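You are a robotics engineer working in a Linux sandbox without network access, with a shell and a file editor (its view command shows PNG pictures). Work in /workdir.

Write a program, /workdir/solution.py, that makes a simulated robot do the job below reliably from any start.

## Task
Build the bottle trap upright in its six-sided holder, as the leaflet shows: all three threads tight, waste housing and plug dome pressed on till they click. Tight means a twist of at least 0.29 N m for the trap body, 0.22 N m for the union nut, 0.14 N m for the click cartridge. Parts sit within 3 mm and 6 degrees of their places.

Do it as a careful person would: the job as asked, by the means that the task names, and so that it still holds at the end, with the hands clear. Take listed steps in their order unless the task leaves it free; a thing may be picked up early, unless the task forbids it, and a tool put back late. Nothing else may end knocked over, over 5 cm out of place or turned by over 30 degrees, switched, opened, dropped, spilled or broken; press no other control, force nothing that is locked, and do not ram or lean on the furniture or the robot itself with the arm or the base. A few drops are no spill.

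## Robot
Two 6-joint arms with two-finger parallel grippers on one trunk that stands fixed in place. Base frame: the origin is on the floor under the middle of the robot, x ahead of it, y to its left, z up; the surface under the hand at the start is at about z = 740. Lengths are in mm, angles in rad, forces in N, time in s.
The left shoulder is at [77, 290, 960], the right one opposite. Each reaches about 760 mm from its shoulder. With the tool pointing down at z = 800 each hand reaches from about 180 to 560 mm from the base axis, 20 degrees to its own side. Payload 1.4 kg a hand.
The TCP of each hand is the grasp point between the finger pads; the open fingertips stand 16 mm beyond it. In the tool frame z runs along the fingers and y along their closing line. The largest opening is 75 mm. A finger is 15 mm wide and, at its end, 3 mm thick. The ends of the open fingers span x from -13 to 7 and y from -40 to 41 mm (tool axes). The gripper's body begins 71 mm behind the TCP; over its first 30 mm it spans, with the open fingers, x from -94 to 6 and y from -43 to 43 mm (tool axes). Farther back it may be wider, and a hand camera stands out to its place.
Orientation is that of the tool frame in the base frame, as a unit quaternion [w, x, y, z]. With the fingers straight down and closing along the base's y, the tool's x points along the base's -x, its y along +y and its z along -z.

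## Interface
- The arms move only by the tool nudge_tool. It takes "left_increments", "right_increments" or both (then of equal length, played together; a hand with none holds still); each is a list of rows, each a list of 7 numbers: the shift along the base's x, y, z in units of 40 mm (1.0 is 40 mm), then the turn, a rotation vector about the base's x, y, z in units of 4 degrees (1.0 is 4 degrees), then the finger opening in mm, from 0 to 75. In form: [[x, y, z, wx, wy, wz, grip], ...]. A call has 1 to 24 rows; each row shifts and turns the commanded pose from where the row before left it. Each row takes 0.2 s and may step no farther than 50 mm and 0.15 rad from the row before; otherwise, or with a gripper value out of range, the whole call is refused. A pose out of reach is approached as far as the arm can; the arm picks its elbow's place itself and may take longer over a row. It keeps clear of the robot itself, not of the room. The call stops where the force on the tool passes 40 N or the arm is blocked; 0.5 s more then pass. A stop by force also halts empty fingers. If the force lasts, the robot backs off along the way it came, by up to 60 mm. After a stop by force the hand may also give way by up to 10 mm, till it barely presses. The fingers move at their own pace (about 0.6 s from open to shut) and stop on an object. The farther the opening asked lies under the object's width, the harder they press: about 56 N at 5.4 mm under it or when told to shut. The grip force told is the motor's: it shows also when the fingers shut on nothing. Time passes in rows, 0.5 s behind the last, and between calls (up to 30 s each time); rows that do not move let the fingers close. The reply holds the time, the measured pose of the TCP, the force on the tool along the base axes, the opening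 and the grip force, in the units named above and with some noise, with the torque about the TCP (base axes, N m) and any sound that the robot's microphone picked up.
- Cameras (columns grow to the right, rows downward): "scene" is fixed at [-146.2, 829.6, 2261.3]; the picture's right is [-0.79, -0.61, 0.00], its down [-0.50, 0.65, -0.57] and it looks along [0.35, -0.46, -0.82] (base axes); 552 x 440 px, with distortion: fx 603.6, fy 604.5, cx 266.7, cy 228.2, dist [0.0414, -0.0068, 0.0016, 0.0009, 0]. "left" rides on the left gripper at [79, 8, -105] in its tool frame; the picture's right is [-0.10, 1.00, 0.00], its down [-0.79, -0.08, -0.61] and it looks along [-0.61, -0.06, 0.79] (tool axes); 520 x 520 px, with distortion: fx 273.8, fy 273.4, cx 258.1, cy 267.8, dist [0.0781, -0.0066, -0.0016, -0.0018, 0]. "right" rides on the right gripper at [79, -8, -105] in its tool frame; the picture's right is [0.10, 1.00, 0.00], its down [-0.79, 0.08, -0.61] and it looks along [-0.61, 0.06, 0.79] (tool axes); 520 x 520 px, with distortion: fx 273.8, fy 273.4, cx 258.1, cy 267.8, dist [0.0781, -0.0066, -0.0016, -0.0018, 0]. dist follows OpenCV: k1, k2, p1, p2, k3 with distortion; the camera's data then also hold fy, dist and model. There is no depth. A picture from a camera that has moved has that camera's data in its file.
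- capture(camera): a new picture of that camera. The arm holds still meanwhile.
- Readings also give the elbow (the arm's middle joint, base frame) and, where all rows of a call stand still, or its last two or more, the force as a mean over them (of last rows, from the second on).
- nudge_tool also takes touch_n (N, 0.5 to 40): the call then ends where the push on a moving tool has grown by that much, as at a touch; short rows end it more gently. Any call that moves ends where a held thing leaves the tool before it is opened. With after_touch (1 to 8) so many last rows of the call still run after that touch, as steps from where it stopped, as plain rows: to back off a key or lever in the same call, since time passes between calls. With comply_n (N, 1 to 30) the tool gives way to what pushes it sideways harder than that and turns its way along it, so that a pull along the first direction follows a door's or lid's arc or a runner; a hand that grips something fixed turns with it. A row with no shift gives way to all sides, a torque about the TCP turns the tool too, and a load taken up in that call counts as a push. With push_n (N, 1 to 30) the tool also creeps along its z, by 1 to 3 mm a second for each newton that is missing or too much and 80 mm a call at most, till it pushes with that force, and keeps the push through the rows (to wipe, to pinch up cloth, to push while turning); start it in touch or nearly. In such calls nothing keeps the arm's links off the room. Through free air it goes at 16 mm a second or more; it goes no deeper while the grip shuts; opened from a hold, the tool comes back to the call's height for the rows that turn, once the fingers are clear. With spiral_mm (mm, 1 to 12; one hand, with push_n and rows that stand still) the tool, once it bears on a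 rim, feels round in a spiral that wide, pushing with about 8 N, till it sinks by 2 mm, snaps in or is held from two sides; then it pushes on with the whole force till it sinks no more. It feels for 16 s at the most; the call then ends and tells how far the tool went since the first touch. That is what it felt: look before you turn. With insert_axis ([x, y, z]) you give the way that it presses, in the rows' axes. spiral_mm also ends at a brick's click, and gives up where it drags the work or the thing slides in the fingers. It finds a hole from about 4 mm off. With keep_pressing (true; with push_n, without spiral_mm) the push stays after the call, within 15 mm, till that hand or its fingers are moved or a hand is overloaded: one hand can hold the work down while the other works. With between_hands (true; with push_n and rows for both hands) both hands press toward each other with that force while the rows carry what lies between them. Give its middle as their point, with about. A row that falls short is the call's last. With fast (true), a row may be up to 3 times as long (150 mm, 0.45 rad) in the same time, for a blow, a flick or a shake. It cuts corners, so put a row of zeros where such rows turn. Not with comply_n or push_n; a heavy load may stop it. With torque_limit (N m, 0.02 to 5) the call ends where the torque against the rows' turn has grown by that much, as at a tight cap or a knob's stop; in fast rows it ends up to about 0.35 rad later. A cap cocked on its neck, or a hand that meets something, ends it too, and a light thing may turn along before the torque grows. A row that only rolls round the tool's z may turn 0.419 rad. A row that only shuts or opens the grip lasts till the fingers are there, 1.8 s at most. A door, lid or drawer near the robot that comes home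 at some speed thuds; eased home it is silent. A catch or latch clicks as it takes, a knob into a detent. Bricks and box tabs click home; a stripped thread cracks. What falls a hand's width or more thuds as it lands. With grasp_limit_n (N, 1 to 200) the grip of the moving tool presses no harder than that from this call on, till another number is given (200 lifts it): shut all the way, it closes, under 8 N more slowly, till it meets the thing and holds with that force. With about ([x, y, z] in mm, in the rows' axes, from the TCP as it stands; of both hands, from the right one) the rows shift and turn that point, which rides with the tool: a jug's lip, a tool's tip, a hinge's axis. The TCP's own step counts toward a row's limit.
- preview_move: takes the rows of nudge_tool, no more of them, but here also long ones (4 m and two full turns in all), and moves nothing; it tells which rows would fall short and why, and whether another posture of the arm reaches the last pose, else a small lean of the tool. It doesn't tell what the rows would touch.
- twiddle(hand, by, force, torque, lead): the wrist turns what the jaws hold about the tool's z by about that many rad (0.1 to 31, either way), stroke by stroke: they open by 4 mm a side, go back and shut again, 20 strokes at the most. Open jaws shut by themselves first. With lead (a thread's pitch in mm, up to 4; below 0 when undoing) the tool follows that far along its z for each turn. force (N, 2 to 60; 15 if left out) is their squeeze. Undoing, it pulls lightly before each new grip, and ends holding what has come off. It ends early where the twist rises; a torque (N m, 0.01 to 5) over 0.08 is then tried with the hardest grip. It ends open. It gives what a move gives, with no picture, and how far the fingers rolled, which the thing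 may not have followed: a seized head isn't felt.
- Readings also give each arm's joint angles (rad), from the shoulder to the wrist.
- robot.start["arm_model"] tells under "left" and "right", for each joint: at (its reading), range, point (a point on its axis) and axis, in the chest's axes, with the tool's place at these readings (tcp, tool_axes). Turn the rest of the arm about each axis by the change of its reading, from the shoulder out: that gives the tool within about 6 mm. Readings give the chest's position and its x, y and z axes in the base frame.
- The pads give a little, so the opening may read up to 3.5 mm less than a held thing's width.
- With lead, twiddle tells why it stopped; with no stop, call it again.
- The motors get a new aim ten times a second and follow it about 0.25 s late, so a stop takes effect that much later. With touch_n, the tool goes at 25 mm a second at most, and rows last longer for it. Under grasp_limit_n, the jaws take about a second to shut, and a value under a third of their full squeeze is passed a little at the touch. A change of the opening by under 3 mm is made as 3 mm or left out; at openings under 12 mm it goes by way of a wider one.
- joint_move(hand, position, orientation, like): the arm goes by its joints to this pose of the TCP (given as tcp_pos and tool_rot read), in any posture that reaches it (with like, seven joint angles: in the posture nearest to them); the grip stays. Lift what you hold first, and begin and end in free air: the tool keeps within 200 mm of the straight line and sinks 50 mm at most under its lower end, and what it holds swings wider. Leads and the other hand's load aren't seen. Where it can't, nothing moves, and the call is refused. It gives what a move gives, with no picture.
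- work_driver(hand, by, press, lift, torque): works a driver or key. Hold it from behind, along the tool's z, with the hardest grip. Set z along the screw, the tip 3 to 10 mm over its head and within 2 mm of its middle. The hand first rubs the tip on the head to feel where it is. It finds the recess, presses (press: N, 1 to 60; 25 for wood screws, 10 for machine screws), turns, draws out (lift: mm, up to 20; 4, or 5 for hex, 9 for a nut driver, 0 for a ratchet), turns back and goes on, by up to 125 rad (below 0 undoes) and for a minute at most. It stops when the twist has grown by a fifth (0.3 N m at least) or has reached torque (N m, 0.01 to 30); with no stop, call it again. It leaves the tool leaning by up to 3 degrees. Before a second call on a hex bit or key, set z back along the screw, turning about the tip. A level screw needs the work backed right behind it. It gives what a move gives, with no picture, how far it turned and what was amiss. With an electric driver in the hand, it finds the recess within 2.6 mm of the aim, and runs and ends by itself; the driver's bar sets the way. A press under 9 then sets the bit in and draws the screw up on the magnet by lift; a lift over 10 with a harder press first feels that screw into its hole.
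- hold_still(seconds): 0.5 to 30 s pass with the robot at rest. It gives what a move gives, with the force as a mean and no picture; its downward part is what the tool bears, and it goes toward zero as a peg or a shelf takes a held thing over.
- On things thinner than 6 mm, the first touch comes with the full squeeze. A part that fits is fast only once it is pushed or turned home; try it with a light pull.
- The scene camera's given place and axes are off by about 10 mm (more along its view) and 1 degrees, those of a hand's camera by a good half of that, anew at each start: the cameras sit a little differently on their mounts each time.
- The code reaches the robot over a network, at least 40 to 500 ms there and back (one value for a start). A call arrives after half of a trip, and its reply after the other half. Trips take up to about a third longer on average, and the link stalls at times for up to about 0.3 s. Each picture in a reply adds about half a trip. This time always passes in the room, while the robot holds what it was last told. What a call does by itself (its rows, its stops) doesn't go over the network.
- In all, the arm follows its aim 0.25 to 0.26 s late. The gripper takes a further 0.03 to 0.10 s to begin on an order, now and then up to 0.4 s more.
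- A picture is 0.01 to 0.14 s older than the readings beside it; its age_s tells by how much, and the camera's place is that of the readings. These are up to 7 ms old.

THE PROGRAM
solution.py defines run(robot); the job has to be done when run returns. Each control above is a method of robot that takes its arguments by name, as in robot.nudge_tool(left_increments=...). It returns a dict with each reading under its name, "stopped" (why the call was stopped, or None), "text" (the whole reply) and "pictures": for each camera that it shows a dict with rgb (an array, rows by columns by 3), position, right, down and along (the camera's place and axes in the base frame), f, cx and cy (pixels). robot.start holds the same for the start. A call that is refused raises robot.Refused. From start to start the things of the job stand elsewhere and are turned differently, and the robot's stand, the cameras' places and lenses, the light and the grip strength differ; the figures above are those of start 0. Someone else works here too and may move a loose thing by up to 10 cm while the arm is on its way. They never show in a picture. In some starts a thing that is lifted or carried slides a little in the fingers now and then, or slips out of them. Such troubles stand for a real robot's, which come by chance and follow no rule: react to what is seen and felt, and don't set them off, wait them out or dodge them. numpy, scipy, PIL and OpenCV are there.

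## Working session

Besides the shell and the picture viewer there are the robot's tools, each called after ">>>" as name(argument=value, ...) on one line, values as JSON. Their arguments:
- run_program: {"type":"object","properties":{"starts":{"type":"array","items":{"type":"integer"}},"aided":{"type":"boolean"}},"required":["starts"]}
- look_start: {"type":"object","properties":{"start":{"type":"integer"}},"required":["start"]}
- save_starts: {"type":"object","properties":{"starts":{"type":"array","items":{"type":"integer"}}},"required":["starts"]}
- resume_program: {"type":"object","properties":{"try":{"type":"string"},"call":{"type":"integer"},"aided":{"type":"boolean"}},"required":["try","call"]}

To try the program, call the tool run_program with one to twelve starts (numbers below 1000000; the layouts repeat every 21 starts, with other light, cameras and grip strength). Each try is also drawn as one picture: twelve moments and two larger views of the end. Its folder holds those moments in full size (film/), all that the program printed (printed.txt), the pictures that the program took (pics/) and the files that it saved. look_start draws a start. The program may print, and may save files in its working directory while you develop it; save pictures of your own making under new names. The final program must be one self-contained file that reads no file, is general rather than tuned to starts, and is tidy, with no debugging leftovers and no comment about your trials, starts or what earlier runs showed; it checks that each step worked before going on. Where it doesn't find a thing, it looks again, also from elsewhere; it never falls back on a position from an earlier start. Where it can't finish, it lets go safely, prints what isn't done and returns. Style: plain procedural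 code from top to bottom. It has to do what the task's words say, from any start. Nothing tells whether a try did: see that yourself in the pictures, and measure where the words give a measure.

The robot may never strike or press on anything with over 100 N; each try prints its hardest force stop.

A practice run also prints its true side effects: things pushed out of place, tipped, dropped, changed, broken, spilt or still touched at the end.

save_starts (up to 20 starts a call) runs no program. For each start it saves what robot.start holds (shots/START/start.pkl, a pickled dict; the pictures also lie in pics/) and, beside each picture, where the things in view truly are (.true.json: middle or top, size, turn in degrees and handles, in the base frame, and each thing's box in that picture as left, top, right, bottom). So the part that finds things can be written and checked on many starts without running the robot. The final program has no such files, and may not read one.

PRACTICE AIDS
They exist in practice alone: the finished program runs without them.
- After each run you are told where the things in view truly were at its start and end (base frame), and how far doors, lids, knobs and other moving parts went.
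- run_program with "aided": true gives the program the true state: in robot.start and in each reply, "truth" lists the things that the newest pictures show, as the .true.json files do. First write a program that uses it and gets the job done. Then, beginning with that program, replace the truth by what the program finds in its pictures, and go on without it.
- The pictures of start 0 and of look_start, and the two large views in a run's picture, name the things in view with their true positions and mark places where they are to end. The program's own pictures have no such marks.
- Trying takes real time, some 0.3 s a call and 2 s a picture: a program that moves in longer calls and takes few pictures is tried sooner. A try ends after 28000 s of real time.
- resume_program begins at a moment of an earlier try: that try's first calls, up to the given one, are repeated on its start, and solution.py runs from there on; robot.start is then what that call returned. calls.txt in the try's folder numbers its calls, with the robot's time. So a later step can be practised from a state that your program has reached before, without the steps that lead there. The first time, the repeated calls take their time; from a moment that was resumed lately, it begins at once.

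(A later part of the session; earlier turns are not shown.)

```bash
cd /workdir/dev; cat src/75_handle.py src/80_press.py src/85_screw.py
```

```text
# ---------------------------------------------------------------- taking and bringing parts

def spread_in(axes, shifts, turns):
    """The covariance of a pose that may stray by so much along and about some axes."""
    both = np.kron(np.eye(2), axes)
    return both @ np.diag(np.r_[shifts, np.array(turns) * DEG] ** 2) @ both.T


def steer(hand, goal, step=5.0):
    """Goes straight to a pose, allowing for how far the tool now trails its command."""
    (at, R), command = here(hand), aim(hand)
    return go_straight(hand, (command[0] + goal[0] - at, goal[1] @ R.T @ command[1]), step)


def settle(hand, goal, within=(0.5, 0.5, 0.8), tries=6):
    """Corrects the command till the readings say that the tool is at the goal."""
    for _ in range(tries):
        (at, R), command = here(hand), aim(hand)
        if norm((goal[0] - at) / within) < 1 or norm(command[0] - at) > 6:
            break
        follow(hand, [(command[0] + 0.6 * (goal[0] - at), turn(0.4 * turn_vector(goal[1] @ R.T)) @ command[1])])


def see_resting(view, name, pose, within):
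    """Finds a part on the table near a pose."""
    turns = [0.3, 0.3, 8 if name == "cup" else 0.01] if standing(pose) else [3, 3, 8]
    angles = (0, -20, 20, -10, 10, 30) if within > 4 and (name == "cup" or not standing(pose)) else (0,)
    anchor = PARTS[name].height / 2
    guesses = [(centre_of(name, pose), rz(a * DEG) @ pose[1]) for a in angles]
    fit = locate([view], part_outline(name, anchor=anchor), guesses, spread_in(np.eye(3), [within / 2, within / 2, 2], turns))
    fit.pose = place(fit.pose, -anchor * UP), fit.pose[1]
    return fit


def slid_guesses(pose, tool_pose, angles):
    """A held part's pose when it has swung between the finger pads by each of some angles."""
    pivot = place(tool_pose, PAD)
    return [(pivot + R @ (pose[0] - pivot), R @ pose[1]) for R in (turn(a * DEG * tool_pose[1][:, 1]) for a in angles)]


def see_held(view, name):
    """Finds a part between the fingers: where it should be, unless it clearly has slid."""
    pose, outline = compose(view.tool, S.hold[view.hand].pose), part_outline(name)
    loose = 3 if by_wall(name) else 0.3
    kept = locate([view], outline, [pose], spread_in(view.tool[1], [1, loose / 3, 1], [loose / 2] * 3))
    slid = locate([view], outline, slid_guesses(pose, view.tool, (0, -7, 7)), spread_in(view.tool[1], [5, loose, 5], [loose, 5, loose]))
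    return slid if slid.support > kept.support + 0.08 else kept


def top_of(name):
    return PARTS[name].height if name in PARTS else HOLDER_TOP


def tower():
    return [("holder", S.fixed["holder"])] + [(name, S.places[name]) for name in S.built]


def screens(name, others):
    """The parts at the tower that may hide some of the named one."""
    return [entry for entry in dict(tower() + list(others)).items() if entry[0] not in (name, "holder")]


def register(view, others):
    """Corrects a picture's camera by where it shows the tower, past other parts; gives the correction."""
    firm = [entry for entry in tower() if entry[0] not in ("tube", "washer", "cartridge", *dict(others))]
    top = place(firm[-1][1], top_of(firm[-1][0]) * UP)

    def outline(eye):
        curves = []
        for name, at in firm[-4:]:
            points, tangents = part_outline(name, screens(name, others), at, spacing=4)(place(invert(at), eye + top))
            curves.append((place(at, points) - top, tangents @ at[1].T))
        return [np.vstack(c) for c in zip(*curves)]

    fit = locate([view], outline, [(top, np.eye(3))], spread_in(np.eye(3), [3] * 3, [0.4] * 3))
    shift = top - fit.pose[0] if fit.support > 0.35 and fit.count > 20 else np.zeros(3)
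    view.pose, view.tool = (view.pose[0] + shift, view.pose[1]), (view.tool[0] + shift, view.tool[1])
    return shift


def see_in_tower(views, name, guesses, anchor, others, spread):
    """Finds a part at the tower; the spread is that of the point at the height anchor on its axis."""
    outline = part_outline(name, screens(name, others), guesses[0], anchor)
    fit = locate(views, outline, [(place(pose, anchor * UP), pose[1]) for pose in guesses], spread)
    fit.point, fit.pose = fit.pose[0], (place(fit.pose, -anchor * UP), fit.pose[1])
    return fit


def upright_spread(name, shift, lean):
    return spread_in(np.eye(3), [shift] * 3, [lean, lean, 3 if name in ("holder", "cup", "body") else 0.01])


def watch(hand, target, worker):
    """Takes a hand to where its camera sees a target from the side of the other hand, which goes through the worker poses."""
    other = OTHER[hand]
    its_balls = np.vstack([arm_balls(other, pose, hand_balls(other, 75)) for pose in worker])
    its_sight = bearing(target - place(worker[0], mount(other)[0]))
    nearest, balls, choices = surroundings(obstacles()), hand_balls(hand, S.gap[hand]), []
    for heading in np.arange(0, 360, 10) * DEG:
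        for distance, tilt in ((190, 52), (220, 52), (220, 64), (260, 52), (260, 64), (320, 52), (320, 64), (400, 52)):
            pose = viewpoint(hand, target, tool(heading, tilt * DEG), distance, (0, -0.3))
            if slack(hand, pose) > 0.08:
                own = arm_balls(hand, pose, balls)
                sight = np.linspace(place(pose, mount(hand)[0]), target, 12)[:-3]
                if apart(own, its_balls) > 45 and nearest(own) > 20 and apart(np.c_[sight, 0 * sight[:, 0]], its_balls) > 10:
                    choices.append((abs(np.sin(heading - its_sight)) / distance * min(slack(hand, pose), 0.3) ** 0.2, pose))
    for _, pose in sorted(choices, key=lambda choice: -choice[0])[:3]:
        if find_way(hand, inverse(hand, S.command[hand], True), motor_joints(hand, pose)):
            travel(hand, pose)
            S.watcher = hand
            return
    park(hand)


def look_at_tower(hand, others):
    """Pictures of the tower from a hand and from the other one, if it watches, and how the first had to be corrected."""
    views = [look(hand)]
    if S.watcher == OTHER[hand]:
        views.append(look(S.watcher))
        hide_hand(views[1], hand, S.fixed["holder"][0])
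    return views, [register(view, others) for view in views][0]


def line_up(name, hand, yaw, hover, within, looks):
    """Steers the held part, by what the cameras show, till it hovers over the one that it goes on.

    Gives the tool's pose at which the part's foot would be level with that one's top, and true over it.
    """
    mate = PARTS[name].mate
    base, carried = dict(tower())[mate], None
    for trial in range(looks):
        pose = compose(here(hand), carried or S.hold[hand].pose)
        views, shift = look_at_tower(hand, [(name, pose)])
        pose = pose if carried else (pose[0] + shift, pose[1])
        loose = mate in ("tube", "cartridge") and not carried
        lower = see_in_tower(views, mate, [base], top_of(mate), [(name, pose)], upright_spread(mate, *((2.5, 2) if loose else (0.8, 0.5))))
        if carried:
            upper = see_in_tower(views, name, [pose], 0, [(mate, lower.pose)], upright_spread(name, 1.2, 0.7))
        else:
            upper = see_in_tower(views, name, slid_guesses(pose, views[0].tool, (0, -5, 5)), 0, [(mate, lower.pose)],
                                 spread_in(views[0].tool[1], [5, 2, 5], [1, 3, 1]))
        if min(lower.support, upper.support) < 0.22:
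            raise Trouble(f"the {name} doesn't show over the {mate}")
        base, carried = lower.pose, compose(invert(here(hand)), upper.pose)
        R = base[1] @ rz(yaw) if name == "cup" else swing(upper.pose[1][:, 2], base[1][:, 2] if mate == "tube" else UP) @ upper.pose[1]
        goal, axis = compose((lower.point, R), invert(carried)), R[:, 2]
        miss = (upper.point - lower.point - hover * axis) @ R
        if trial == looks - 1 or trial and norm(miss[:2]) < within and abs(miss[2]) < 0.3 * hover + 0.5:
            break
        above = goal[0] + (hover if trial else 9) * axis, goal[1]
        steer(hand, above)
        settle(hand, above, (within, within, 1.5))
    return goal, axis


def lower(hand, start, axis, depth, free=0.0):
    """Lowers the tool along an axis, steering it for the first free mm; gives how far it got."""
    done, sag = 0.0, (aim(hand)[0] - here(hand)[0]) @ axis
    top = aim(hand)[0] @ axis + (start[0] - here(hand)[0]) @ axis
    while done < depth + 2.5:
        at, R = aim(hand)
        miss = start[0] - here(hand)[0]
        aside = 0.6 * (miss - (miss @ axis) * axis) * (done <= free)
        done += 5 if free + 6 < done < depth - 8 or done < free - 8 else 2.5
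        reply = follow(hand, [(at + aside + (top - done - at @ axis) * axis, R)])
        if (here(hand)[0] - aim(hand)[0]) @ axis + sag > 3.8 or reply["stopped"]:
            break
    return (start[0] - here(hand)[0]) @ axis
# ---------------------------------------------------------------- pressing

STIFFNESS = np.array([370, 370, 370, 16, 16, 16.0])  # of the joints, in N m per rad


def jacobian(hand, q):
    """How the finger pads shift and turn with each joint."""
    before = forward(hand, q)
    after = [forward(hand, q + nudge) for nudge in 1e-4 * np.eye(6)]
    return np.array([np.r_[place(pose, PAD) - place(before, PAD), turn_vector(pose[1] @ before[1].T)] for pose in after]).T / 1e-4


def press(hand, most):
    """Pushes the held part straight down, harder and harder till it clicks, and eases off; tells whether it clicked.

    The soft joints are wound up for each force, so that the tool neither slides nor tips.
    """
    goal, rest = here(hand), inverse(hand, S.read[hand], loose=True)
    J, weight, errors = jacobian(hand, rest), weight_torques(hand, rest), S.errors[hand]
    per_newton, trim, clicked, resting = J[2] / 1000, np.zeros(6), False, S.read[hand][0][2]

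    def wind_up(force):
        torques = force * per_newton
        return forward(hand, rest + trim - torques / STIFFNESS + joint_errors(weight, errors) - joint_errors(weight + torques, errors))

    for force in np.arange(3.0, 2 * most, 2.0):
        reply = send(hand, [wind_up(force)])
        felt = reply[hand + "_contact_force"][2]
        pose = real_pose(hand, inverse(hand, S.read[hand], loose=True), errors, weight + felt * per_newton)
        miss = np.r_[(place(goal, PAD) - place(pose, PAD)) * [1, 1, 0], turn_vector(goal[1] @ pose[1].T)]
        trim += 0.5 * np.linalg.solve(J, miss)
        clicked = "snap" in reply["text"] or "click" in reply["text"]
        if clicked or reply["stopped"] or felt > most:
            break
    for share in np.arange(0.85, -0.1, -0.15):
        if S.read[hand][0][2] > resting + 1 or reply["stopped"]:
            S.command[hand] = S.read[hand]
            break
        trim *= 0.7
        reply = send(hand, [wind_up(max(share, 0) * force)])
    return clicked
# ---------------------------------------------------------------- screwing

# For each thread: its pitch, its turns, the twist that is asked, and the one that is aimed at, as the readings are rough.
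THREADS = {"body": (3.0, 2, 0.29, 0.47), "nut": (3.0, 2, 0.22, 0.43), "cartridge": (1.25, 4, 0.14, 0.28)}


def close_in(hand, pose, others=()):
    """Takes the open hand to a pose at the tower, guided by its camera; gives how far off the arm is there."""
    travel(hand, backed(pose, 40))
    shift = -register(look(hand), others)
    go_straight(hand, (pose[0] + shift, pose[1]), 8)
    shift = -register(look(hand), others)
    settle(hand, (pose[0] + shift, pose[1]))
    return shift


def brace(hand):
    """Holds the housing by its neck, from the side, so that it can't turn along."""
    foot, R = S.places["housing"][0], None
    for aside in np.arange(50, -11, -5) * DEG:
        R = tool(bearing(foot - shoulder(hand)) - SIDE[hand] * aside, 90 * DEG)
        pose = foot - 2 * UP - 11 * R[:, 2], R
        if min(slack(hand, pose), slack(hand, backed(pose, 40))) > 0.12:
            break
    S.grip[hand] = 70.0
    close_in(hand, pose)
    set_grip(hand, 0, grasp_limit_n=200)
    if abs(S.gap[hand] - 41) > 4:
        raise Trouble("the housing isn't held by its neck")


def let_loose(hand, opening, strained=True):
    """Takes the strain off the arm, opens the fingers and draws them back."""
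    if strained:
        go_straight(hand, here(hand))
    set_grip(hand, opening)
    go_straight(hand, backed(aim(hand)), 10)


def stroke_pose(name, foot, heading, tilt):
    return compose((foot + UP, np.eye(3)), grasp(name, 0, heading, tilt))


def plan_strokes(name, foot, hand, opening):
    """The lean and the first and last heading for long strokes round a part."""
    nearest, plans = surroundings(obstacles([name])), []
    balls = hand_balls(hand, opening)
    its_balls = arm_balls(OTHER[hand], here(OTHER[hand]), hand_balls(OTHER[hand], 70))
    for tilt in (0, 12, 22, 30, 37, 45, 52, 60, 68, 76):
        run = 0
        for heading in bearing(foot - shoulder(hand)) + np.arange(-110, 111, 5) * DEG:
            pose = stroke_pose(name, foot, heading, tilt * DEG)
            own = arm_balls(hand, pose, balls)
            fine = min(slack(hand, pose), slack(hand, backed(pose, 40)) + 0.04) > 0.1 and nearest(own) > -0.5 and apart(own, its_balls) > 6
            run = run + 1 if fine else 0
            plans.append((min(run, 25) + 0.05 * run - 0.15 * abs(tilt - 22), tilt * DEG, heading, run - 1))
    _, tilt, first, steps = max(plans)
    if steps < 5:
        raise Trouble(f"no room to turn the {name}")
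    spare = max(steps - 24, 0) * 2.5 * DEG
    return tilt, first - spare, first - steps * 5 * DEG + spare


def screw(name, hand):
    """Turns a part down its thread, stroke by stroke, till the twist shows that it is tight; gives how far it turned."""
    pitch, turns, asked, wanted = THREADS[name]
    foot, width, length = S.places[name][0], PARTS[name].grips[0][0], turns * 2 * np.pi
    S.grip[hand] = opening = 40.0 if name == "cartridge" else 72.0
    tilt, first, last = plan_strokes(name, foot, hand, opening)
    foot = foot + close_in(hand, stroke_pose(name, foot, (first + last) / 2, tilt))
    foot = foot + aim(hand)[0] - here(hand)[0]
    turned_by, idle, twists, best, careful = 0.0, [], [0, 0], 0.0, 0

    def heading():
        return first + wrap(bearing(-aim(hand)[1][:, 0]) - first)

    def turn_to(goal, step, lift=0.0, **options):
        start = heading()
        angles = np.linspace(start, goal, int(abs(goal - start) / (step * DEG)) + 2)[1:]
        sunk = np.minimum(turned_by + np.maximum(start - angles, 0), length) * pitch / (2 * np.pi)
        lifts = lift * (np.arange(len(angles)) < len(angles) - 2)
        reply = follow(hand, [stroke_pose(name, foot + z * UP, angle, tilt) for angle, z in zip(angles, lifts - sunk)], **options)
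        return reply, start - heading()

    while best < wanted and turned_by < length + 1.2 * 2 * np.pi:
        if S.grip[hand] or heading() < last + 0.5 * DEG:
            set_grip(hand, opening)
            if "out of reach" in turn_to(first, 6.5, 2.5)[0]["text"]:
                first = heading() - 4 * DEG
                turn_to(first, 6.5)
            set_grip(hand, 0, grasp_limit_n=200)
            if abs(S.gap[hand] - width + 1) > 4:
                let_loose(hand, opening)
                raise Trouble(f"the {name} isn't between the fingers")
        if careful:
            reply, angle = turn_to(heading() - 1.5 * DEG, 2)
            twists.append(reply[hand + "_torque"][2] - np.median(idle or [0.07]))
            best, careful = max(best, np.mean(twists[-3:])), 4 if twists[-1] > 0.5 * asked else careful - 1
        else:
            near_end = turned_by + first - last > length - np.pi / 2
            reply, angle = turn_to(last, 2.5 if near_end else 5, torque_limit=0.5 * wanted)
            careful = 4 if reply["stopped"] or reply[hand + "_torque"][2] > np.median(idle or [0.07]) + asked else 0
            idle += [reply[hand + "_torque"][2]] * (not careful and not near_end)
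        turned_by += angle
        if "out of reach" in reply["text"]:
            last = heading() + 4 * DEG
        if first - last < 15 * DEG:
            break
    let_loose(hand, opening)
    if best < asked + 0.04:
        raise Trouble(f"the {name} doesn't get tight")
    return turned_by
```

```bash
cd /workdir/dev; cat src/90_steps.py; cat xlog.py
```

```text
# ---------------------------------------------------------------- the steps of the job

def loose_parts():
    return [name for name in PARTS if name not in S.built and name not in [held.name for held in S.hold.values()]]


def survey():
    """Learns the arms' errors and where everything is."""
    for hand in SIDE:
        park(hand)
    if not any(find_workplace([look("scene")]) > 0.4 for _ in range(3)):
        raise Trouble("the holder isn't to be seen")
    views = []
    for hand in SIDE:
        views += calibrate(hand)
        park(hand)
    views += look_round()
    for view in views:
        locate_view(view)
    find_leaflet(views)
    missing = find_parts(views, list(PARTS))
    if missing:
        views += look_round(views)
        missing = find_parts(views, missing) and find_parts(views, missing, fallen=True)
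    if missing:
        raise Trouble(f"not found: {', '.join(missing)}")
    S.unseen = False


def rise_clear(hand):
    """Draws a hand back and up from the table."""
    for _ in range(4):
        pose = backed(aim(hand), 40)
        if aim(hand)[0][2] < TABLE + 130 and slack(hand, pose, JOINT_LOW[2]) > 0.02:
            go_straight(hand, pose)


def find_again(name, near, fallen=False):
    """Looks for a part that isn't where it was: close by, then farther round, then on all the table."""
    S.places.pop(name, None)
    for hand in SIDE:
        rise_clear(hand)
    S.unseen, near, views = True, np.array([*near[:2], TABLE]), []
    for spots in ([near] * 2, [near + 110 * level(a) for a in np.arange(4) * np.pi / 2]):
        for spot in spots:
            views.append(view_of(spot, 300, views))
        if not find_parts(views, [name], fallen):
            break
    else:
        views += look_round(views)
        if name in find_parts(views, loose_parts(), fallen=True):
            raise Trouble(f"the {name} isn't to be found")
    S.unseen = False


def take(name, hand, way):
    """Picks a resting part up; tells whether that worked, and else notes where the part now is."""
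    hold, (width, _, aside) = grasp(name, *way), PARTS[name].grips[way[0]]
    park(OTHER[hand])
    S.grip[hand], S.watcher = opening_for(name, way[0]), None
    travel(hand, backed(compose(grounded(name, S.places[name]), hold)))
    for within in (14, 4, 4, 4):
        before = S.places[name]
        fit = see_resting(look(hand), name, before, within)
        if fit.support < (0.3 if within > 4 else 0.15):
            find_again(name, centre_of(name, before))
            return False
        S.places[name], goal = fit.pose, compose(fit.pose, hold)
        if within > 4:
            balls, nearest = hand_balls(hand, S.grip[hand]), surroundings(obstacles([name]))
            if not merit(hand, compose(grounded(name, fit.pose), hold), balls, nearest, 4.5, 0.5):
                return False
            go_straight(hand, backed(goal, 30))
            go_straight(hand, goal, 10)
        settle(hand, goal)
        if within == 4 and norm(fit.pose[0] - before[0]) < 2:
            break
    seen = compose(invert(here(hand)), fit.pose)[0]
    set_grip(hand, 0, grasp_limit_n=12 if aside else PARTS[name].squeeze)
    if not max(width - 5, 1.2) < S.gap[hand] < width + 4:
        let_loose(hand, opening_for(name, way[0]))
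        return False
    at, R = invert(hold if aside else grasp(name, *way[:3]))
    S.hold[hand] = SimpleNamespace(name=name, way=way, width=min(width, S.gap[hand]), rest=S.places.pop(name), pose=(np.array([seen[0], at[1], seen[2]]), R))
    shift_by(hand, 15 * UP, 8)
    go_straight(hand, backed(aim(hand), 40))
    view = look(hand)
    fit = see_held(view, name)
    if fit.support > 0.33 and not way[3]:
        S.hold[hand].pose = compose(invert(view.tool), fit.pose)
    return True


def let_go(hand, pose, strained=True):
    """Opens the fingers on a part that will rest at a pose, and draws them back."""
    held = S.hold.pop(hand)
    S.places[held.name] = pose
    let_loose(hand, 14 if by_wall(held.name) else opening_for(held.name, held.way[0]), strained)


def put_down(hand, pose):
    """Sets the held part down on the table."""
    name = S.hold[hand].name
    at, R = compose(pose, invert(S.hold[hand].pose))
    park(OTHER[hand])
    travel(hand, (at + 40 * UP, R))
    start = at + 10 * UP, R
    go_straight(hand, start, 8)
    settle(hand, start)
    lower(hand, start, UP, 14, 8)
    let_go(hand, pose)
    fit = see_resting(look(hand), name, pose, 20)
    if fit.support > 0.33:
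        S.places[name] = fit.pose


def shift_part(name):
    """Puts a part where there is room to take it well; tells whether that worked."""
    options = pick_options(name)
    plan = plan_move(name, options) if options else (0,)
    if not plan[0]:
        raise Trouble(f"the {name} is out of reach")
    _, hand, way, pose = plan
    if take(name, hand, way):
        put_down(hand, pose)
        return True
    return False


def fetch(name):
    """Takes a part in such a way that it can be put in its place; gives the hand and the part's turn there."""
    shifts = 0
    for _ in range(8):
        worth, *plan = plan_direct(name, pick_options(name))
        if worth <= (0.3, 0.1, 0.0)[min(shifts, 2)]:
            shifts += shift_part(name)
        elif take(name, *plan[:2]):
            return plan[0], plan[2]
    raise Trouble(f"the {name} can't be picked up")


def put_in(name, hand, yaw):
    """Brings the held part over the one that it goes on and lowers it till it rests there; a ring stays just above, to be dropped."""
    part = PARTS[name]
    top = top_of(part.mate) + (PARTS[part.mate].seat if part.mate in PARTS else 0)
    above, depth = max(rise(name), top - part.seat) + 20, top - part.seat - part.let_go
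    at, R = compose(seat_pose(name, yaw, above), invert(S.hold[hand].pose))
    travel(hand, (at + 14 * UP, R))
    go_straight(hand, (at, R), 5)
    down = at - (above - part.let_go) * UP, R
    watch(OTHER[hand], place(S.fixed["holder"], top * UP), [(at, R), down, backed(down)])
    if depth < 0:
        line_up(name, hand, yaw, -depth, 0.55, 10)
        return
    for trial in range(7):
        (at, R), axis = line_up(name, hand, yaw, 7, 0.8, 4)
        start = at + 2 * axis + 0.9 * (trial > 1) * level(2.4 * trial), R
        steer(hand, start, 3)
        settle(hand, start)
        if lower(hand, start, axis, depth + 2, 2 + part.free) > depth - 1:
            return
        steer(hand, (start[0] + 8 * axis, R))
    raise Trouble(f"the {name} doesn't go on the {part.mate}")


def see_seated(name, hand):
    """Measures a part in the tower: the fit, with how far it is off its place and how it leans. A ring may hang askew."""
    part, pose = PARTS[name], S.places[name]
    guesses, anchor = [pose], part.height / 2
    if by_wall(name):
        hang = PARTS[part.mate].seat + PARTS[part.mate].height - part.seat - 0.5
        guesses += [(pose[0] + hang / 2 * UP + low, turn(np.cross(UP, low) * hang / (2 * part.grips[0][2])) @ pose[1])
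                    for low in map(level, np.arange(12) * np.pi / 6)]
    views, _ = look_at_tower(hand, [(name, pose)])
    fit = see_in_tower(views, name, guesses, anchor, [], upright_spread(name, *((1, 1.5) if by_wall(name) else (3, 2))))
    fit.miss, fit.lean = fit.point - place(seat_pose(name), anchor * UP), fit.pose[1][:, 2] * [1, 1, 0]
    return fit


def nudge_ring(name, low):
    """Pushes a ring that hangs askew in from its low side, with one open finger, so that its high side drops."""
    nearest, choices = surroundings(obstacles([name])), []
    for hand in SIDE:
        for aside in np.array([60, 75, 90, 105, 120, -60, -75, -90, -105, -120]) * DEG:
            for tilt in (12, 30, 45, 60):
                R = tool(bearing(low) + aside, tilt * DEG)
                pose = seat_pose(name)[0] + 2 * UP - R @ PAD, R
                choices.append((merit(hand, pose, hand_balls(hand, 75), nearest) * np.sin(aside) ** 4, hand, pose))
    worth, hand, pose = max(choices, key=lambda choice: choice[0])
    if not worth:
        raise Trouble(f"the {name} hangs askew, out of reach")
    park(OTHER[hand])
    S.grip[hand], S.watcher = 75.0, None
    close_in(hand, pose, [(name, S.places[name])])
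    push = -(39.5 - PARTS[name].radius + 0.5) * pose[1][:, 1] * np.sign(pose[1][:, 1] @ low)
    shift_by(hand, push, 1.5)
    shift_by(hand, -push, 3)
    go_straight(hand, backed(aim(hand)), 10)
    return hand


def check_seat(name, hand, above=0.0):
    """Makes sure that a part sits at most so far over its place, looking again from elsewhere if it doesn't seem to."""
    for trial in range(4):
        fit = see_seated(name, hand)
        askew = norm(fit.lean) > (3 if by_wall(name) else 6) * DEG
        if fit.support > 0.25 and fit.miss[2] < above + 2.7 and norm(fit.miss[:2]) < 5 and not askew:
            return
        if fit.support > 0.4 and askew and by_wall(name):
            hand = nudge_ring(name, unit(fit.lean))
        else:
            hand = S.watcher or hand
            watch(OTHER[hand], centre_of(name, S.places[name]), [aim(hand)])
    raise Trouble(f"the {name} doesn't sit in its place")


def tighten(name):
    """Screws a part tight with the nearer hand."""
    near = min(SIDE, key=lambda hand: norm(S.fixed["holder"][0] - shoulder(hand)))
    S.watcher = None
    park(OTHER[near])
    if name == "cartridge":
        park(near)
        brace(OTHER[near])
    screw(name, near)
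    if name == "cartridge":
        let_loose(OTHER[near], 70)
    S.places[name] = seat_pose(name)[0], S.places[name][1]
    check_seat(name, near)


def make_way():
    """Moves the later parts that can't stay where they are."""
    for name in loose_parts()[1:]:
        for _ in range(4):
            if not in_the_way(name) or shift_part(name):
                break


def put_back():
    """Takes what the hands hold back to where it lay."""
    for hand in list(S.hold):
        shift_by(hand, 0 * UP)
        put_down(hand, S.hold[hand].rest)


def build_in(name):
    """Does one step of the leaflet."""
    for _ in range(5):
        try:
            make_way()
            hand, yaw = fetch(name)
            put_in(name, hand, yaw)
            break
        except Slipped as slip:
            print(slip)
            hand, held = S.hold.popitem()
            find_again(held.name, here(hand)[0], fallen=True)
    else:
        raise Trouble(f"the {name} keeps slipping")
    if name in CLICKS and not any(press(hand, most) for most in (28, 34)):
        raise Trouble(f"the {name} doesn't click")
    above = PARTS[name].let_go * (name in THREADS)
    let_go(hand, seat_pose(name, yaw, above), not by_wall(name))
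    S.built.append(name)
    check_seat(name, hand, above)
    if name in THREADS:
        tighten(name)


def run(robot):
    begin(robot)
    try:
        survey()
        for name in PARTS:
            build_in(name)
        for hand in SIDE:
            park(hand)
    except (Trouble, robot.Refused) as trouble:
        print(f"Stopped: {trouble}. Not done: {', '.join(name for name in PARTS if name not in S.built)}")
import pickle, time, os, traceback
SHORT={'trap cup':'cup','cup seal':'seal','trap body':'body','dip tube':'tube','cone washer':'washer','union nut':'nut','waste housing':'housing','basin gasket':'gasket','waste strainer':'strainer','click cartridge':'cartridge','plug dome':'dome'}
TRUTH={}; VERB=[0]; LOG=open('log.txt','w'); DEPTH=[0]; OPEN=[]; NSHOT=[0]
exec(open('/workdir/dev/dbg.py').read())
def log(*a): print('%4d'%getattr(getattr(S,'robot',0),'n',0),' '*DEPTH[0],*a,file=LOG,flush=True)
class Spy:
    def __init__(s,r,n=0): s.r=r; s.start=r.start; s.take(r.start); s.n=n; s.Refused=r.Refused
    def take(s,reply):
        for t in reply.get('truth') or []:
            if t['name'] in SHORT: TRUTH[SHORT[t['name']]]=t
        return reply
    def __getattr__(s,n):
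        def call(**k):
            s.n+=1; r=s.take(getattr(s.r,n)(**k))
            if n!='capture' and (r['stopped'] and 'torque' not in str(r['stopped']) or 'heard' in r['text'] or 'reach' in r['text']): log('!!',r['stopped'],extra_text(r)[:200])
            return r
        return call
def extra_text(r): return ' | '.join(l for l in r['text'].split('\n') if not l.startswith(('left_','right_','time','chest','head pan','left joints allow','right joints allow','stops so far')) and l.strip())
def tr(n):
    if n not in TRUTH: return ''
    t=TRUTH[n]; return 'T[%s %s yaw %s tilt %s z %s]'%(n,t['centre'][:2],t['yaw'],t['tilt'],t['foot_top_z'])
def checkpoint(**more):
    pickle.dump(({k:v for k,v in vars(S).items() if k not in('robot','finds')},TRUTH,more),open('state_%d.pkl'%S.robot.n,'wb'))
def restore(robot,run,n):
    d,T,more=pickle.load(open(f'/workdir/runs/{run}/state_{n}.pkl','rb')); vars(S).update(d); TRUTH.update(T); S.robot=Spy(robot,n); return more
def report(tag,hand):
    r=S.reply; log('%-8s'%tag,'at',here(hand)[0].round(1),'lag',(aim(hand)[0]-here(hand)[0]).round(1),'F',r[hand+'_contact_force'],'T',r[hand+'_torque'],'gap',r[hand+'_finger_gap'])
def flush_shots():
    for v,k in OPEN:
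        M=[m for m in v.marks if len(m[1])]
        if len(M)>3: M=[max(M,key=lambda m:m[0])]
        if not M: continue
        P=np.vstack([m[1] for m in M]); c=(P.min(0)+P.max(0))/2
        try:
            im=crop_draw(v,c,max(norm(P-c).max()*1.1,35),[m[1] for m in M],size=400)
            cv2.putText(im,'%d %s '%(k,v.hand[0])+' '.join('%.2f'%m[0] for m in M),(3,14),0,.5,(255,255,0),1); cv2.imwrite('s%04d.jpg'%k,im[...,::-1])
        except Exception: pass
    del OPEN[:-1]
def wrap_fn(name,before=None,after=None,indent=True):
    f=globals()[name]
    def g(*a,**k):
        if before: before(*a,**k)
        DEPTH[0]+=indent
        try: r=f(*a,**k)
        finally: DEPTH[0]-=indent
        if after: after(r,*a,**k)
        return r
    globals()[name]=g
def _looked(v,cam):
    if len(OPEN)>1: flush_shots()
    v.marks=[]; OPEN.append((v,S.robot.n))
wrap_fn('look',after=_looked)
def _located(f,views,outline,*a):
    for view in views:
        if any(view is v for v,_ in OPEN) and not S.unseen: view.marks.append((f.support,trace(view,outline,f.pose)[0]))
wrap_fn('locate',after=_located)
REC=[]
wrap_fn('note',after=lambda r,*a: hasattr(S,'command') and REC.append(('n',S.robot.n,dict(S.read),dict(S.command),{h:(r[h+'_contact_force'],r[h+'_torque']) for h in SIDE})),indent=False)
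def _reg(s,view,others):
    REC.append(('r',S.robot.n,view.hand,s,view.marks[-1][0] if view.marks else 0,view.read))
    log('reg',view.hand[0],s.round(1),'%.2f/%d'%(view.marks[-1][0],len(view.marks[-1][1])) if view.marks else ''); view.marks=[]
wrap_fn('register',after=_reg)
wrap_fn('see_in_tower',after=lambda f,views,name,poses,anchor,*a: log('see',name,'%.2f(%.2f)/%d'%(f.support,f.least,f.count),'moved',(f.point-place(poses[0],anchor*UP)).round(1),'at',(f.point-S.fixed['holder'][0]).round(1),'lean',(f.pose[1][:2,2]/DEG).round(1),tr(name)))
wrap_fn('see_resting',after=lambda f,view,name,pose,within: log('resting',name,within,'%.2f/%d'%(f.support,f.count),(f.pose[0]-pose[0]).round(1),(turn_vector(f.pose[1]@pose[1].T)/DEG).round(1),tr(name)))
wrap_fn('see_held',after=lambda f,view,name: log('held',name,'%.2f/%d'%(f.support,f.count),(compose(invert(view.tool),f.pose)[0]-S.hold[view.hand].pose[0]).round(1),(turn_vector(compose(invert(view.tool),f.pose)[1]@S.hold[view.hand].pose[1].T)/DEG).round(1),'gap',view.gap,tr(name)))
def _stage(tag):
    def f(*a,**k):
        checkpoint(stage=tag,args=a); log('=====',tag,*[x for x in a if isinstance(x,str)],'t%.0f'%S.reply['time'],'cpu%.0f'%time.process_time())
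    return f
for _n in ('build_in','put_in','tighten','shift_part','check_seat'): wrap_fn(_n,before=_stage(_n))
wrap_fn('take',before=lambda n,h,w,*a: log('take',n,h,w[0],(np.array(w[1:])/DEG).round(),'q2 %.2f'%inverse(h,compose(S.places[n],grasp(n,*w)),True)[2]),after=lambda r,n,h,*a: log('taken',r,'gap',S.gap[h]))
wrap_fn('plan_direct',after=lambda r,n,o: log('direct',n,len(o),'%.2f'%r[0]))
wrap_fn('plan_move',after=lambda r,n,*a: log('move',n,'%.2f'%r[0],r[3][0].round() if len(r)>1 else ''))
wrap_fn('find_parts',after=lambda r,v,names,*a,**k: log('found',len(v),'missing',r,' '.join('%s %.2f%s'%(n,max([f.score for f,m in S.finds if m==n],default=0),centre_of(n,S.places[n]).round() if n in S.places else '') for n in names)))
wrap_fn('find_again',before=lambda n,near,*a,**k: log('FIND AGAIN',n,near.round(),tr(n)),after=lambda r,n,*a,**k: log('found again',S.places[n][0].round(),S.places[n][1][:,2],tr(n)))
wrap_fn('survey',after=lambda r: log('holder',S.fixed['holder'][0],bearing(S.fixed['holder'][1][:,0])/DEG,'leaflet',S.fixed['leaflet'][0],*[tr(n) for n in PARTS]))
wrap_fn('watch',after=lambda r,h,*a: log('watch',S.watcher,here(h)[0].round()))
wrap_fn('lower',after=lambda r,h,s,ax,d,*a: report('lowered %.1f of %.1f'%(r,d),h))
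wrap_fn('press',after=lambda r,h,m: report('pressed %s'%r,h))
wrap_fn('see_seated',after=lambda f,n,*a: log('SEAT',n,'%.2f'%f.support,f.miss.round(1),(f.lean[:2]/DEG).round(1)))
wrap_fn('nudge_ring',before=lambda n,l: log('NUDGE',n,l.round(2)))
wrap_fn('plan_strokes',after=lambda r,*a: log('strokes',(np.array(r)/DEG).round()))
wrap_fn('screw',before=lambda *a: VERB.__setitem__(0,1),after=lambda r,n,h: (VERB.__setitem__(0,0),log('screwed',n,round(r/DEG))))
wrap_fn('send',after=lambda r,h,p,**k: VERB[0] and (VERB[0]>1 or len(p)<3 and S.grip[h]==0 and not k or 'torque_limit' in k) and report('send%d'%len(p),h),indent=False)
_run=run
def guarded(f,*a):
    try: f(*a)
    except Exception: log(traceback.format_exc()); print(traceback.format_exc()[-600:])
    finally: flush_shots(); pickle.dump(REC,open('rec.pkl','wb')); log('END t%.0f'%S.reply['time'],'cpu%.0f'%time.process_time(),*[tr(n) for n in S.built])
def run(robot): guarded(_run,Spy(robot))
```

```bash
cd /workdir/dev; cat src/60_cal.py; sed -n 1,131p src/50_fixed.py
```

```text
# ---------------------------------------------------------------- learning the arms' errors

# The holder's place and turn, the rack's against it, and how each seems to lean in pictures.
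WORLD_SPREAD = np.r_[40, 40, 4 * DEG, 2, 2, 0.3 * DEG, [0.7 * DEG] * 4]


def begin(robot):
    S.robot, S.read, S.gap, S.fixed, S.places, S.sightings, S.mounts = robot, {}, {}, {}, {}, [], {}
    S.built, S.hold, S.watcher, S.unseen, S.leaflet_doubt = [], {}, None, True, np.array([25, 100, 0])
    note(robot.start)
    S.command = dict(S.read)
    S.grip = {hand: 75.0 for hand in SIDE}
    S.errors = {hand: ERROR_USUAL.copy() for hand in SIDE}
    S.world = np.zeros(len(WORLD_SPREAD))


def measure_mount(views):
    """Finds how a hand's camera sits on its mount from the fingers' outline in its pictures."""
    hand = views[0].hand
    lens, points, tangents = mount(hand), [], []
    for side in (1, -1):
        corners = (FINGER + [0, views[0].gap / 2, 0]) * [1, side, 1] - lens[0]
        for a, b, count in zip(corners, corners[1:], (8, 8, 4, 2, 10, 12)):
            points += [a + (b - a) * (k + 0.5) / count for k in range(count)]
            tangents += [side * unit(a - b)] * count
    bare = [SimpleNamespace(lens=v.lens, planes=v.planes, hidden=0 * v.hidden, hand=None, pose=(np.zeros(3), lens[1])) for v in views]
    fit = fit_pose(bare, lambda eye: (np.array(points), np.array(tangents)), (np.zeros(3), np.eye(3)), [12] * 3 + [DEG] * 3,
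                   (30, 22, 15, 10, 7, 5, 3, 2, 1.5), np.array([1.0, 0, 0]))
    if fit.support > 0.7:
        error = -np.r_[fit.pose[0], turn_vector(fit.pose[1])]
        S.mounts[hand] = error, whitener(fit.information / len(views), 0.1, 0.03 * DEG)
        if not S.sightings:
            S.errors[hand][MOUNT] = error


def whitener(information, shift_floor, turn_floor):
    """The matrix that scales a pose's misses by how well a fit has told them."""
    spread = 2 * np.linalg.inv(information + np.diag([1e-3] * 3 + [1] * 3)) + np.diag([shift_floor ** 2] * 3 + [turn_floor ** 2] * 3)
    return np.linalg.cholesky(np.linalg.inv(spread)).T


def plate_poses(world):
    holder = S.first_guess[0] + [*world[:2], 0], rz(world[2]) @ S.first_guess[1]
    return {"holder": holder, "rack": compose(holder, (RACK_FROM_HOLDER + [*world[3:5], 0], rz(world[5])))}


def sighting_misses(hand, values):
    """How far the plates, as a hand has seen them, lie from where these errors and this world would put them."""
    errors, world = values[:len(ERROR_USUAL)], values[len(ERROR_USUAL):]
    plates, lens = plate_poses(world), mount(hand, errors)
    leans = {"holder": turn([*world[6:8], 0]), "rack": turn([*world[8:10], 0])}
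    midway = shoulder(hand) + [430, 0, -160], DOWN  # here the readings tell the tool's place well, whatever its lean
    misses = [(real_pose(hand, inverse(hand, midway), errors)[0] - midway[0]) / 2, np.zeros(3),
              S.mounts[hand][1] @ (errors[MOUNT] - S.mounts[hand][0]) if hand in S.mounts else np.zeros(6)]
    for seen in S.sightings:
        if seen.hand == hand:
            at, R = plates[seen.name]
            lens_pose = compose(real_pose(hand, seen.q, errors, seen.torques), lens)
            at, R = compose(seen.lens_pose, compose(invert(lens_pose), (at, leans[seen.name] @ R)))
            misses.append(seen.scale @ np.r_[at - seen.pose[0], cv2.Rodrigues(R @ seen.pose[1].T)[0][:, 0]])
    return np.concatenate(misses)


def update_errors():
    """One robust least-squares step for both arms' errors and the plates' places."""
    count = len(ERROR_USUAL)
    spread = np.r_[ERROR_SPREAD, ERROR_SPREAD, WORLD_SPREAD]
    usual = np.r_[ERROR_USUAL, ERROR_USUAL, 0 * WORLD_SPREAD]
    values = np.r_[S.errors["left"], S.errors["right"], S.world]
    misses, slopes = [], []
    for k, hand in enumerate(SIDE):
        own = np.r_[k * count:(k + 1) * count, 2 * count:len(values)]
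        misses.append(sighting_misses(hand, values[own]))
        slopes.append(np.zeros((len(misses[-1]), len(values))))
        for column, nudge in zip(own, 1e-3 * np.diag(spread[own])):
            slopes[-1][:, column] = (sighting_misses(hand, values[own] + nudge) - misses[-1]) / 1e-3
    misses, J = np.concatenate(misses), np.vstack(slopes)
    trust = np.ones(len(misses))
    for _ in range(5):
        step = -np.linalg.solve(J.T @ (J * trust[:, None]) + np.eye(len(values)), J.T @ (trust * misses) + (values - usual) / spread)
        trust = np.repeat(1 / (1 + ((misses + J @ step).reshape(-1, 6) ** 2).sum(1) / 25), 6)
    values = values + step * spread
    S.errors = {"left": values[:count], "right": values[count:2 * count]}
    S.world = values[2 * count:]
    S.fixed.update(plate_poses(S.world))


def learn_from(view):
    """Adds what a hand's picture shows of holder and rack to what is known of the arm."""
    known = sum(seen.hand == view.hand for seen in S.sightings)
    q = inverse(view.hand, view.read, loose=True)
    count = len(S.sightings)
    for name in PLATES:
        fit = sight_plate(view, name, 90 if known < 2 else 40 if known < 8 else 10)
        if fit:
            S.sightings.append(SimpleNamespace(hand=view.hand, name=name, q=q, torques=weight_torques(view.hand, q), lens_pose=view.pose,
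                                               pose=fit.pose, scale=whitener(fit.information, 0.3, 0.3 * DEG)))
    if len(S.sightings) > count:
        update_errors()
        locate_view(view)


def viewpoint(hand, target, R, distance, spot=(0.0, -0.4)):
    """The tool's pose from which the target shows at a spot of the picture's free half."""
    lens, axes = mount(hand, S.errors[hand])
    return target - distance * R @ axes @ unit(np.array([*spot, 1])) - R @ lens, R


def calibrate(hand, count=12):
    """Looks at holder and rack from many postures; gives the pictures."""
    random, postures, views = np.random.default_rng(1), [], []
    for k in range(count):
        choices, room = [], room_for(hand)
        for _ in range(600):
            target = S.fixed["holder" if random.random() < 0.8 else "rack"][0]
            R = tool(bearing(target - shoulder(hand)) + random.uniform(-1.3, 1.3), random.uniform(-0.4, 1.0)) @ rz(random.normal() * 0.3)
            pose = viewpoint(hand, target, R, random.uniform(210, 420), (random.uniform(-0.3, 0.3), random.uniform(-0.55, -0.35)))
            if slack(hand, pose) > 0.1 and pose[0][2] > TABLE + (200 if k < 2 else 160) and room(pose) > 35:
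                q = inverse(hand, pose)
                choices.append((min([norm(q - seen) for seen in postures], default=-norm(q - inverse(hand, aim(hand), True))), q, pose))
            if len(choices) > 25:
                break
        choices.sort(key=lambda choice: choice[0])
        if choices:
            _, q, pose = choices[len(choices) // 3 if 0 < k < 3 else -1]
            postures.append(q)
            travel(hand, pose)
            views.append(look(hand))
            if k < 2:
                measure_mount(views)
                locate_view(views[-1])
            learn_from(views[-1])
    measure_mount(views)
    update_errors()
    return views
# ---------------------------------------------------------------- the holder and the rack

def rectangle(x0, x1, y0, y1):
    return np.array([[x0, y0], [x1, y0], [x1, y1], [x0, y1]], float)


def hexagon(flats):
    return np.array([level(k * np.pi / 3)[:2] for k in range(6)]) * flats / np.sqrt(3)


def across_flats(points):
    return 2 * np.abs(points[..., :2] @ np.array([level(np.pi / 6 + k * np.pi / 3)[:2] for k in range(3)]).T).max(-1)


def prism_edges(corners, low, high, eye, spacing=6.0, rim_only=False):
    """Points and directions along the level edges of a prism that show from the eye; clockwise corners make a hole."""
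    points, tangents = [], []
    for a, b in zip(corners, np.roll(corners, -1, 0)):
        way = np.r_[unit(b - a), 0]
        facing = np.cross(way, UP) @ unit(eye - np.r_[(a + b) / 2, high])
        if rim_only:
            heights = [low if facing > 0 else high]
        else:
            heights = [high] if facing < 0 else [low, high] if facing > 0.25 else []
        for z in heights:
            for u in np.linspace(0.08, 0.92, max(int(norm(b - a) / spacing), 2)):
                points.append([*(a + u * (b - a)), z])
                tangents.append(way)
    return np.reshape(points, (-1, 3)), np.reshape(tangents, (-1, 3))


def circle_edges(centre, radius, count):
    ways = np.array([level(a) for a in np.arange(count) * 2 * np.pi / count])
    return centre + radius * ways, np.cross(UP, ways)


def unhidden(curves, eye, solid, length):
    """Joins curves and keeps the points from which the way to the eye misses the solid."""
    points, tangents = (np.concatenate(c) for c in zip(*curves))
    ways = points[:, None] + np.arange(1.2, length, 1.2)[None, :, None] * unit(eye - points)[:, None]
    free = ~solid(ways).any(1)
    return points[free], tangents[free]


def holder_solid(points):
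    flats = across_flats(points)
    return (flats > 46.3) & (flats < 72) & (points[..., 2] > 6) & (points[..., 2] < 18)


def holder_rim(eye):
    return unhidden([prism_edges(rectangle(-50, 50, -70, 70), 0.9, 6.2, eye, rim_only=True)], eye, holder_solid, 50)


def holder_outline(eye):
    curves = [prism_edges(rectangle(-49.9, 49.9, -70, 70), 0.9, 6.2, eye, 9), prism_edges(hexagon(72.2), 6.2, 19, eye),
              prism_edges(hexagon(45.8)[::-1], 6.2, 19, eye)]
    curves += [circle_edges([*c, 6.6], 3.3, 8) for c in rectangle(-38, 38, -58, 58)]
    return unhidden(curves, eye, holder_solid, 50)


def bush_solid(points):
    return (norm(points[..., :2] - BUSH[:2]) < 13) & (points[..., 2] < BUSH[2] - 0.5)


def rack_rim(eye):
    return unhidden([prism_edges(rectangle(-40, 40, -120, 120), 0.9, 6.2, eye, rim_only=True)], eye, bush_solid, 60)


def rack_outline(eye):
    curves = [prism_edges(rectangle(-39.8, 39.8, -120.1, 120.1), 0.9, 6.2, eye, 9)]
    curves += [prism_edges(rectangle(x - 3, x + 3, -75.2, 110.3), 14, 14, eye, 9, True) for x in (-9, 9)]
    curves += [circle_edges([30.8 * s, 110 * s, 6.6], 3.3, 8) for s in (1, -1)]
    curves += [circle_edges(BUSH, 13, 14), circle_edges(BUSH, 4.2, 8)]
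    return unhidden(curves, eye, bush_solid, 60)


def wood_and_table(view):
    """For each pixel, +1 where it looks like wood and -1 where it looks like the table."""
    light, redness, yellowness = np.moveaxis(cv2.GaussianBlur(view.planes, (0, 0), 0.8), 2, 0)
    wood = (redness > 0.13 * light) & (yellowness > 0.13 * light)
    table = redness < -0.05 * light
    return (wood.astype(np.float32) - table) * (view.hidden == 0)


def find_plates(views, plates, near, within, yaws):
    """The best place on the table for a set of wooden plates (middle, half size), and how well it matches."""
    cell = 5.0
    span = cell * (max((norm(np.array(middle)) + norm(np.array(half))) // cell for middle, half in plates) + 6)
    grid = np.arange(-within - span, within + span + 1, cell)
    points = np.stack(np.broadcast_arrays(near[0] + grid[:, None], near[1] + grid[None], TABLE + 6), -1)
    plan = np.clip(sum(sample(wood_and_table(v), pixels(v, points)) for v in views), -1, 1)
    offsets = np.stack(np.meshgrid(*[np.arange(-span, span + 1, cell)] * 2, indexing="ij"), -1)
    best = -1.0, None
    for yaw in yaws:
        beyond = np.min([(np.abs(offsets @ rz(yaw)[:2, :2] - middle) - half).max(-1) for middle, half in plates], 0)
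        inside, around = beyond < -3, (beyond > 4) & (beyond < 22)
        pattern = (inside / inside.sum() - around / around.sum()).astype(np.float32) / 2
        _, match, _, (j, i) = cv2.minMaxLoc(cv2.matchTemplate(plan, pattern, cv2.TM_CCORR))
        if match > best[0]:
            best = match, (np.array([near[0] - within + cell * i, near[1] - within + cell * j, TABLE]), rz(yaw))
    return best


def find_workplace(views):
    """Finds holder and rack roughly; tells how well they match."""
    plates = [([0, 0], PLATES["holder"][0]), (RACK_FROM_HOLDER[:2], PLATES["rack"][0])]
    match, pose = find_plates(views, plates, [450, 0], 550, np.arange(-120, 121, 3) * DEG)
    S.first_guess = pose
    S.fixed = {"holder": pose, "rack": (place(pose, RACK_FROM_HOLDER), pose[1]), "leaflet": (place(pose, [175, 0, 0]), pose[1])}
    return match


def sight_plate(view, name, within):
    """The holder's or rack's pose as this picture shows it, or None."""
    half, rim, outline = PLATES[name]
    pose = S.fixed[name]
    if within > 10:
        yaws = bearing(pose[1][:, 0]) + np.arange(-9, 10, 3) * DEG
        match, pose = find_plates([view], [([0, 0], half)], pose[0], within, yaws)
        if match < 0.4:
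            return None
    spread = [25] * 3 + [4 * DEG] * 3
    fit = fit_pose([view], rim, pose, spread, (14, 10, 7, 5, 3, 2)[0 if within > 10 else 2:], np.array([0, -0.8, -0.6]))
    fit = fit_pose([view], outline, fit.pose, spread, (3, 2, 1.5, 1.5), centre=pose)
    return fit if fit.support > 0.5 and fit.count > 60 else None


PLATES = {"holder": ([50, 70], holder_rim, holder_outline), "rack": ([40, 120], rack_rim, rack_outline)}
RACK_FROM_HOLDER = np.array([-55.0, -250.0, 0.0])
BUSH = np.array([0.0, -102.2, 27.1])
HOLDER_TOP = 19.0
```

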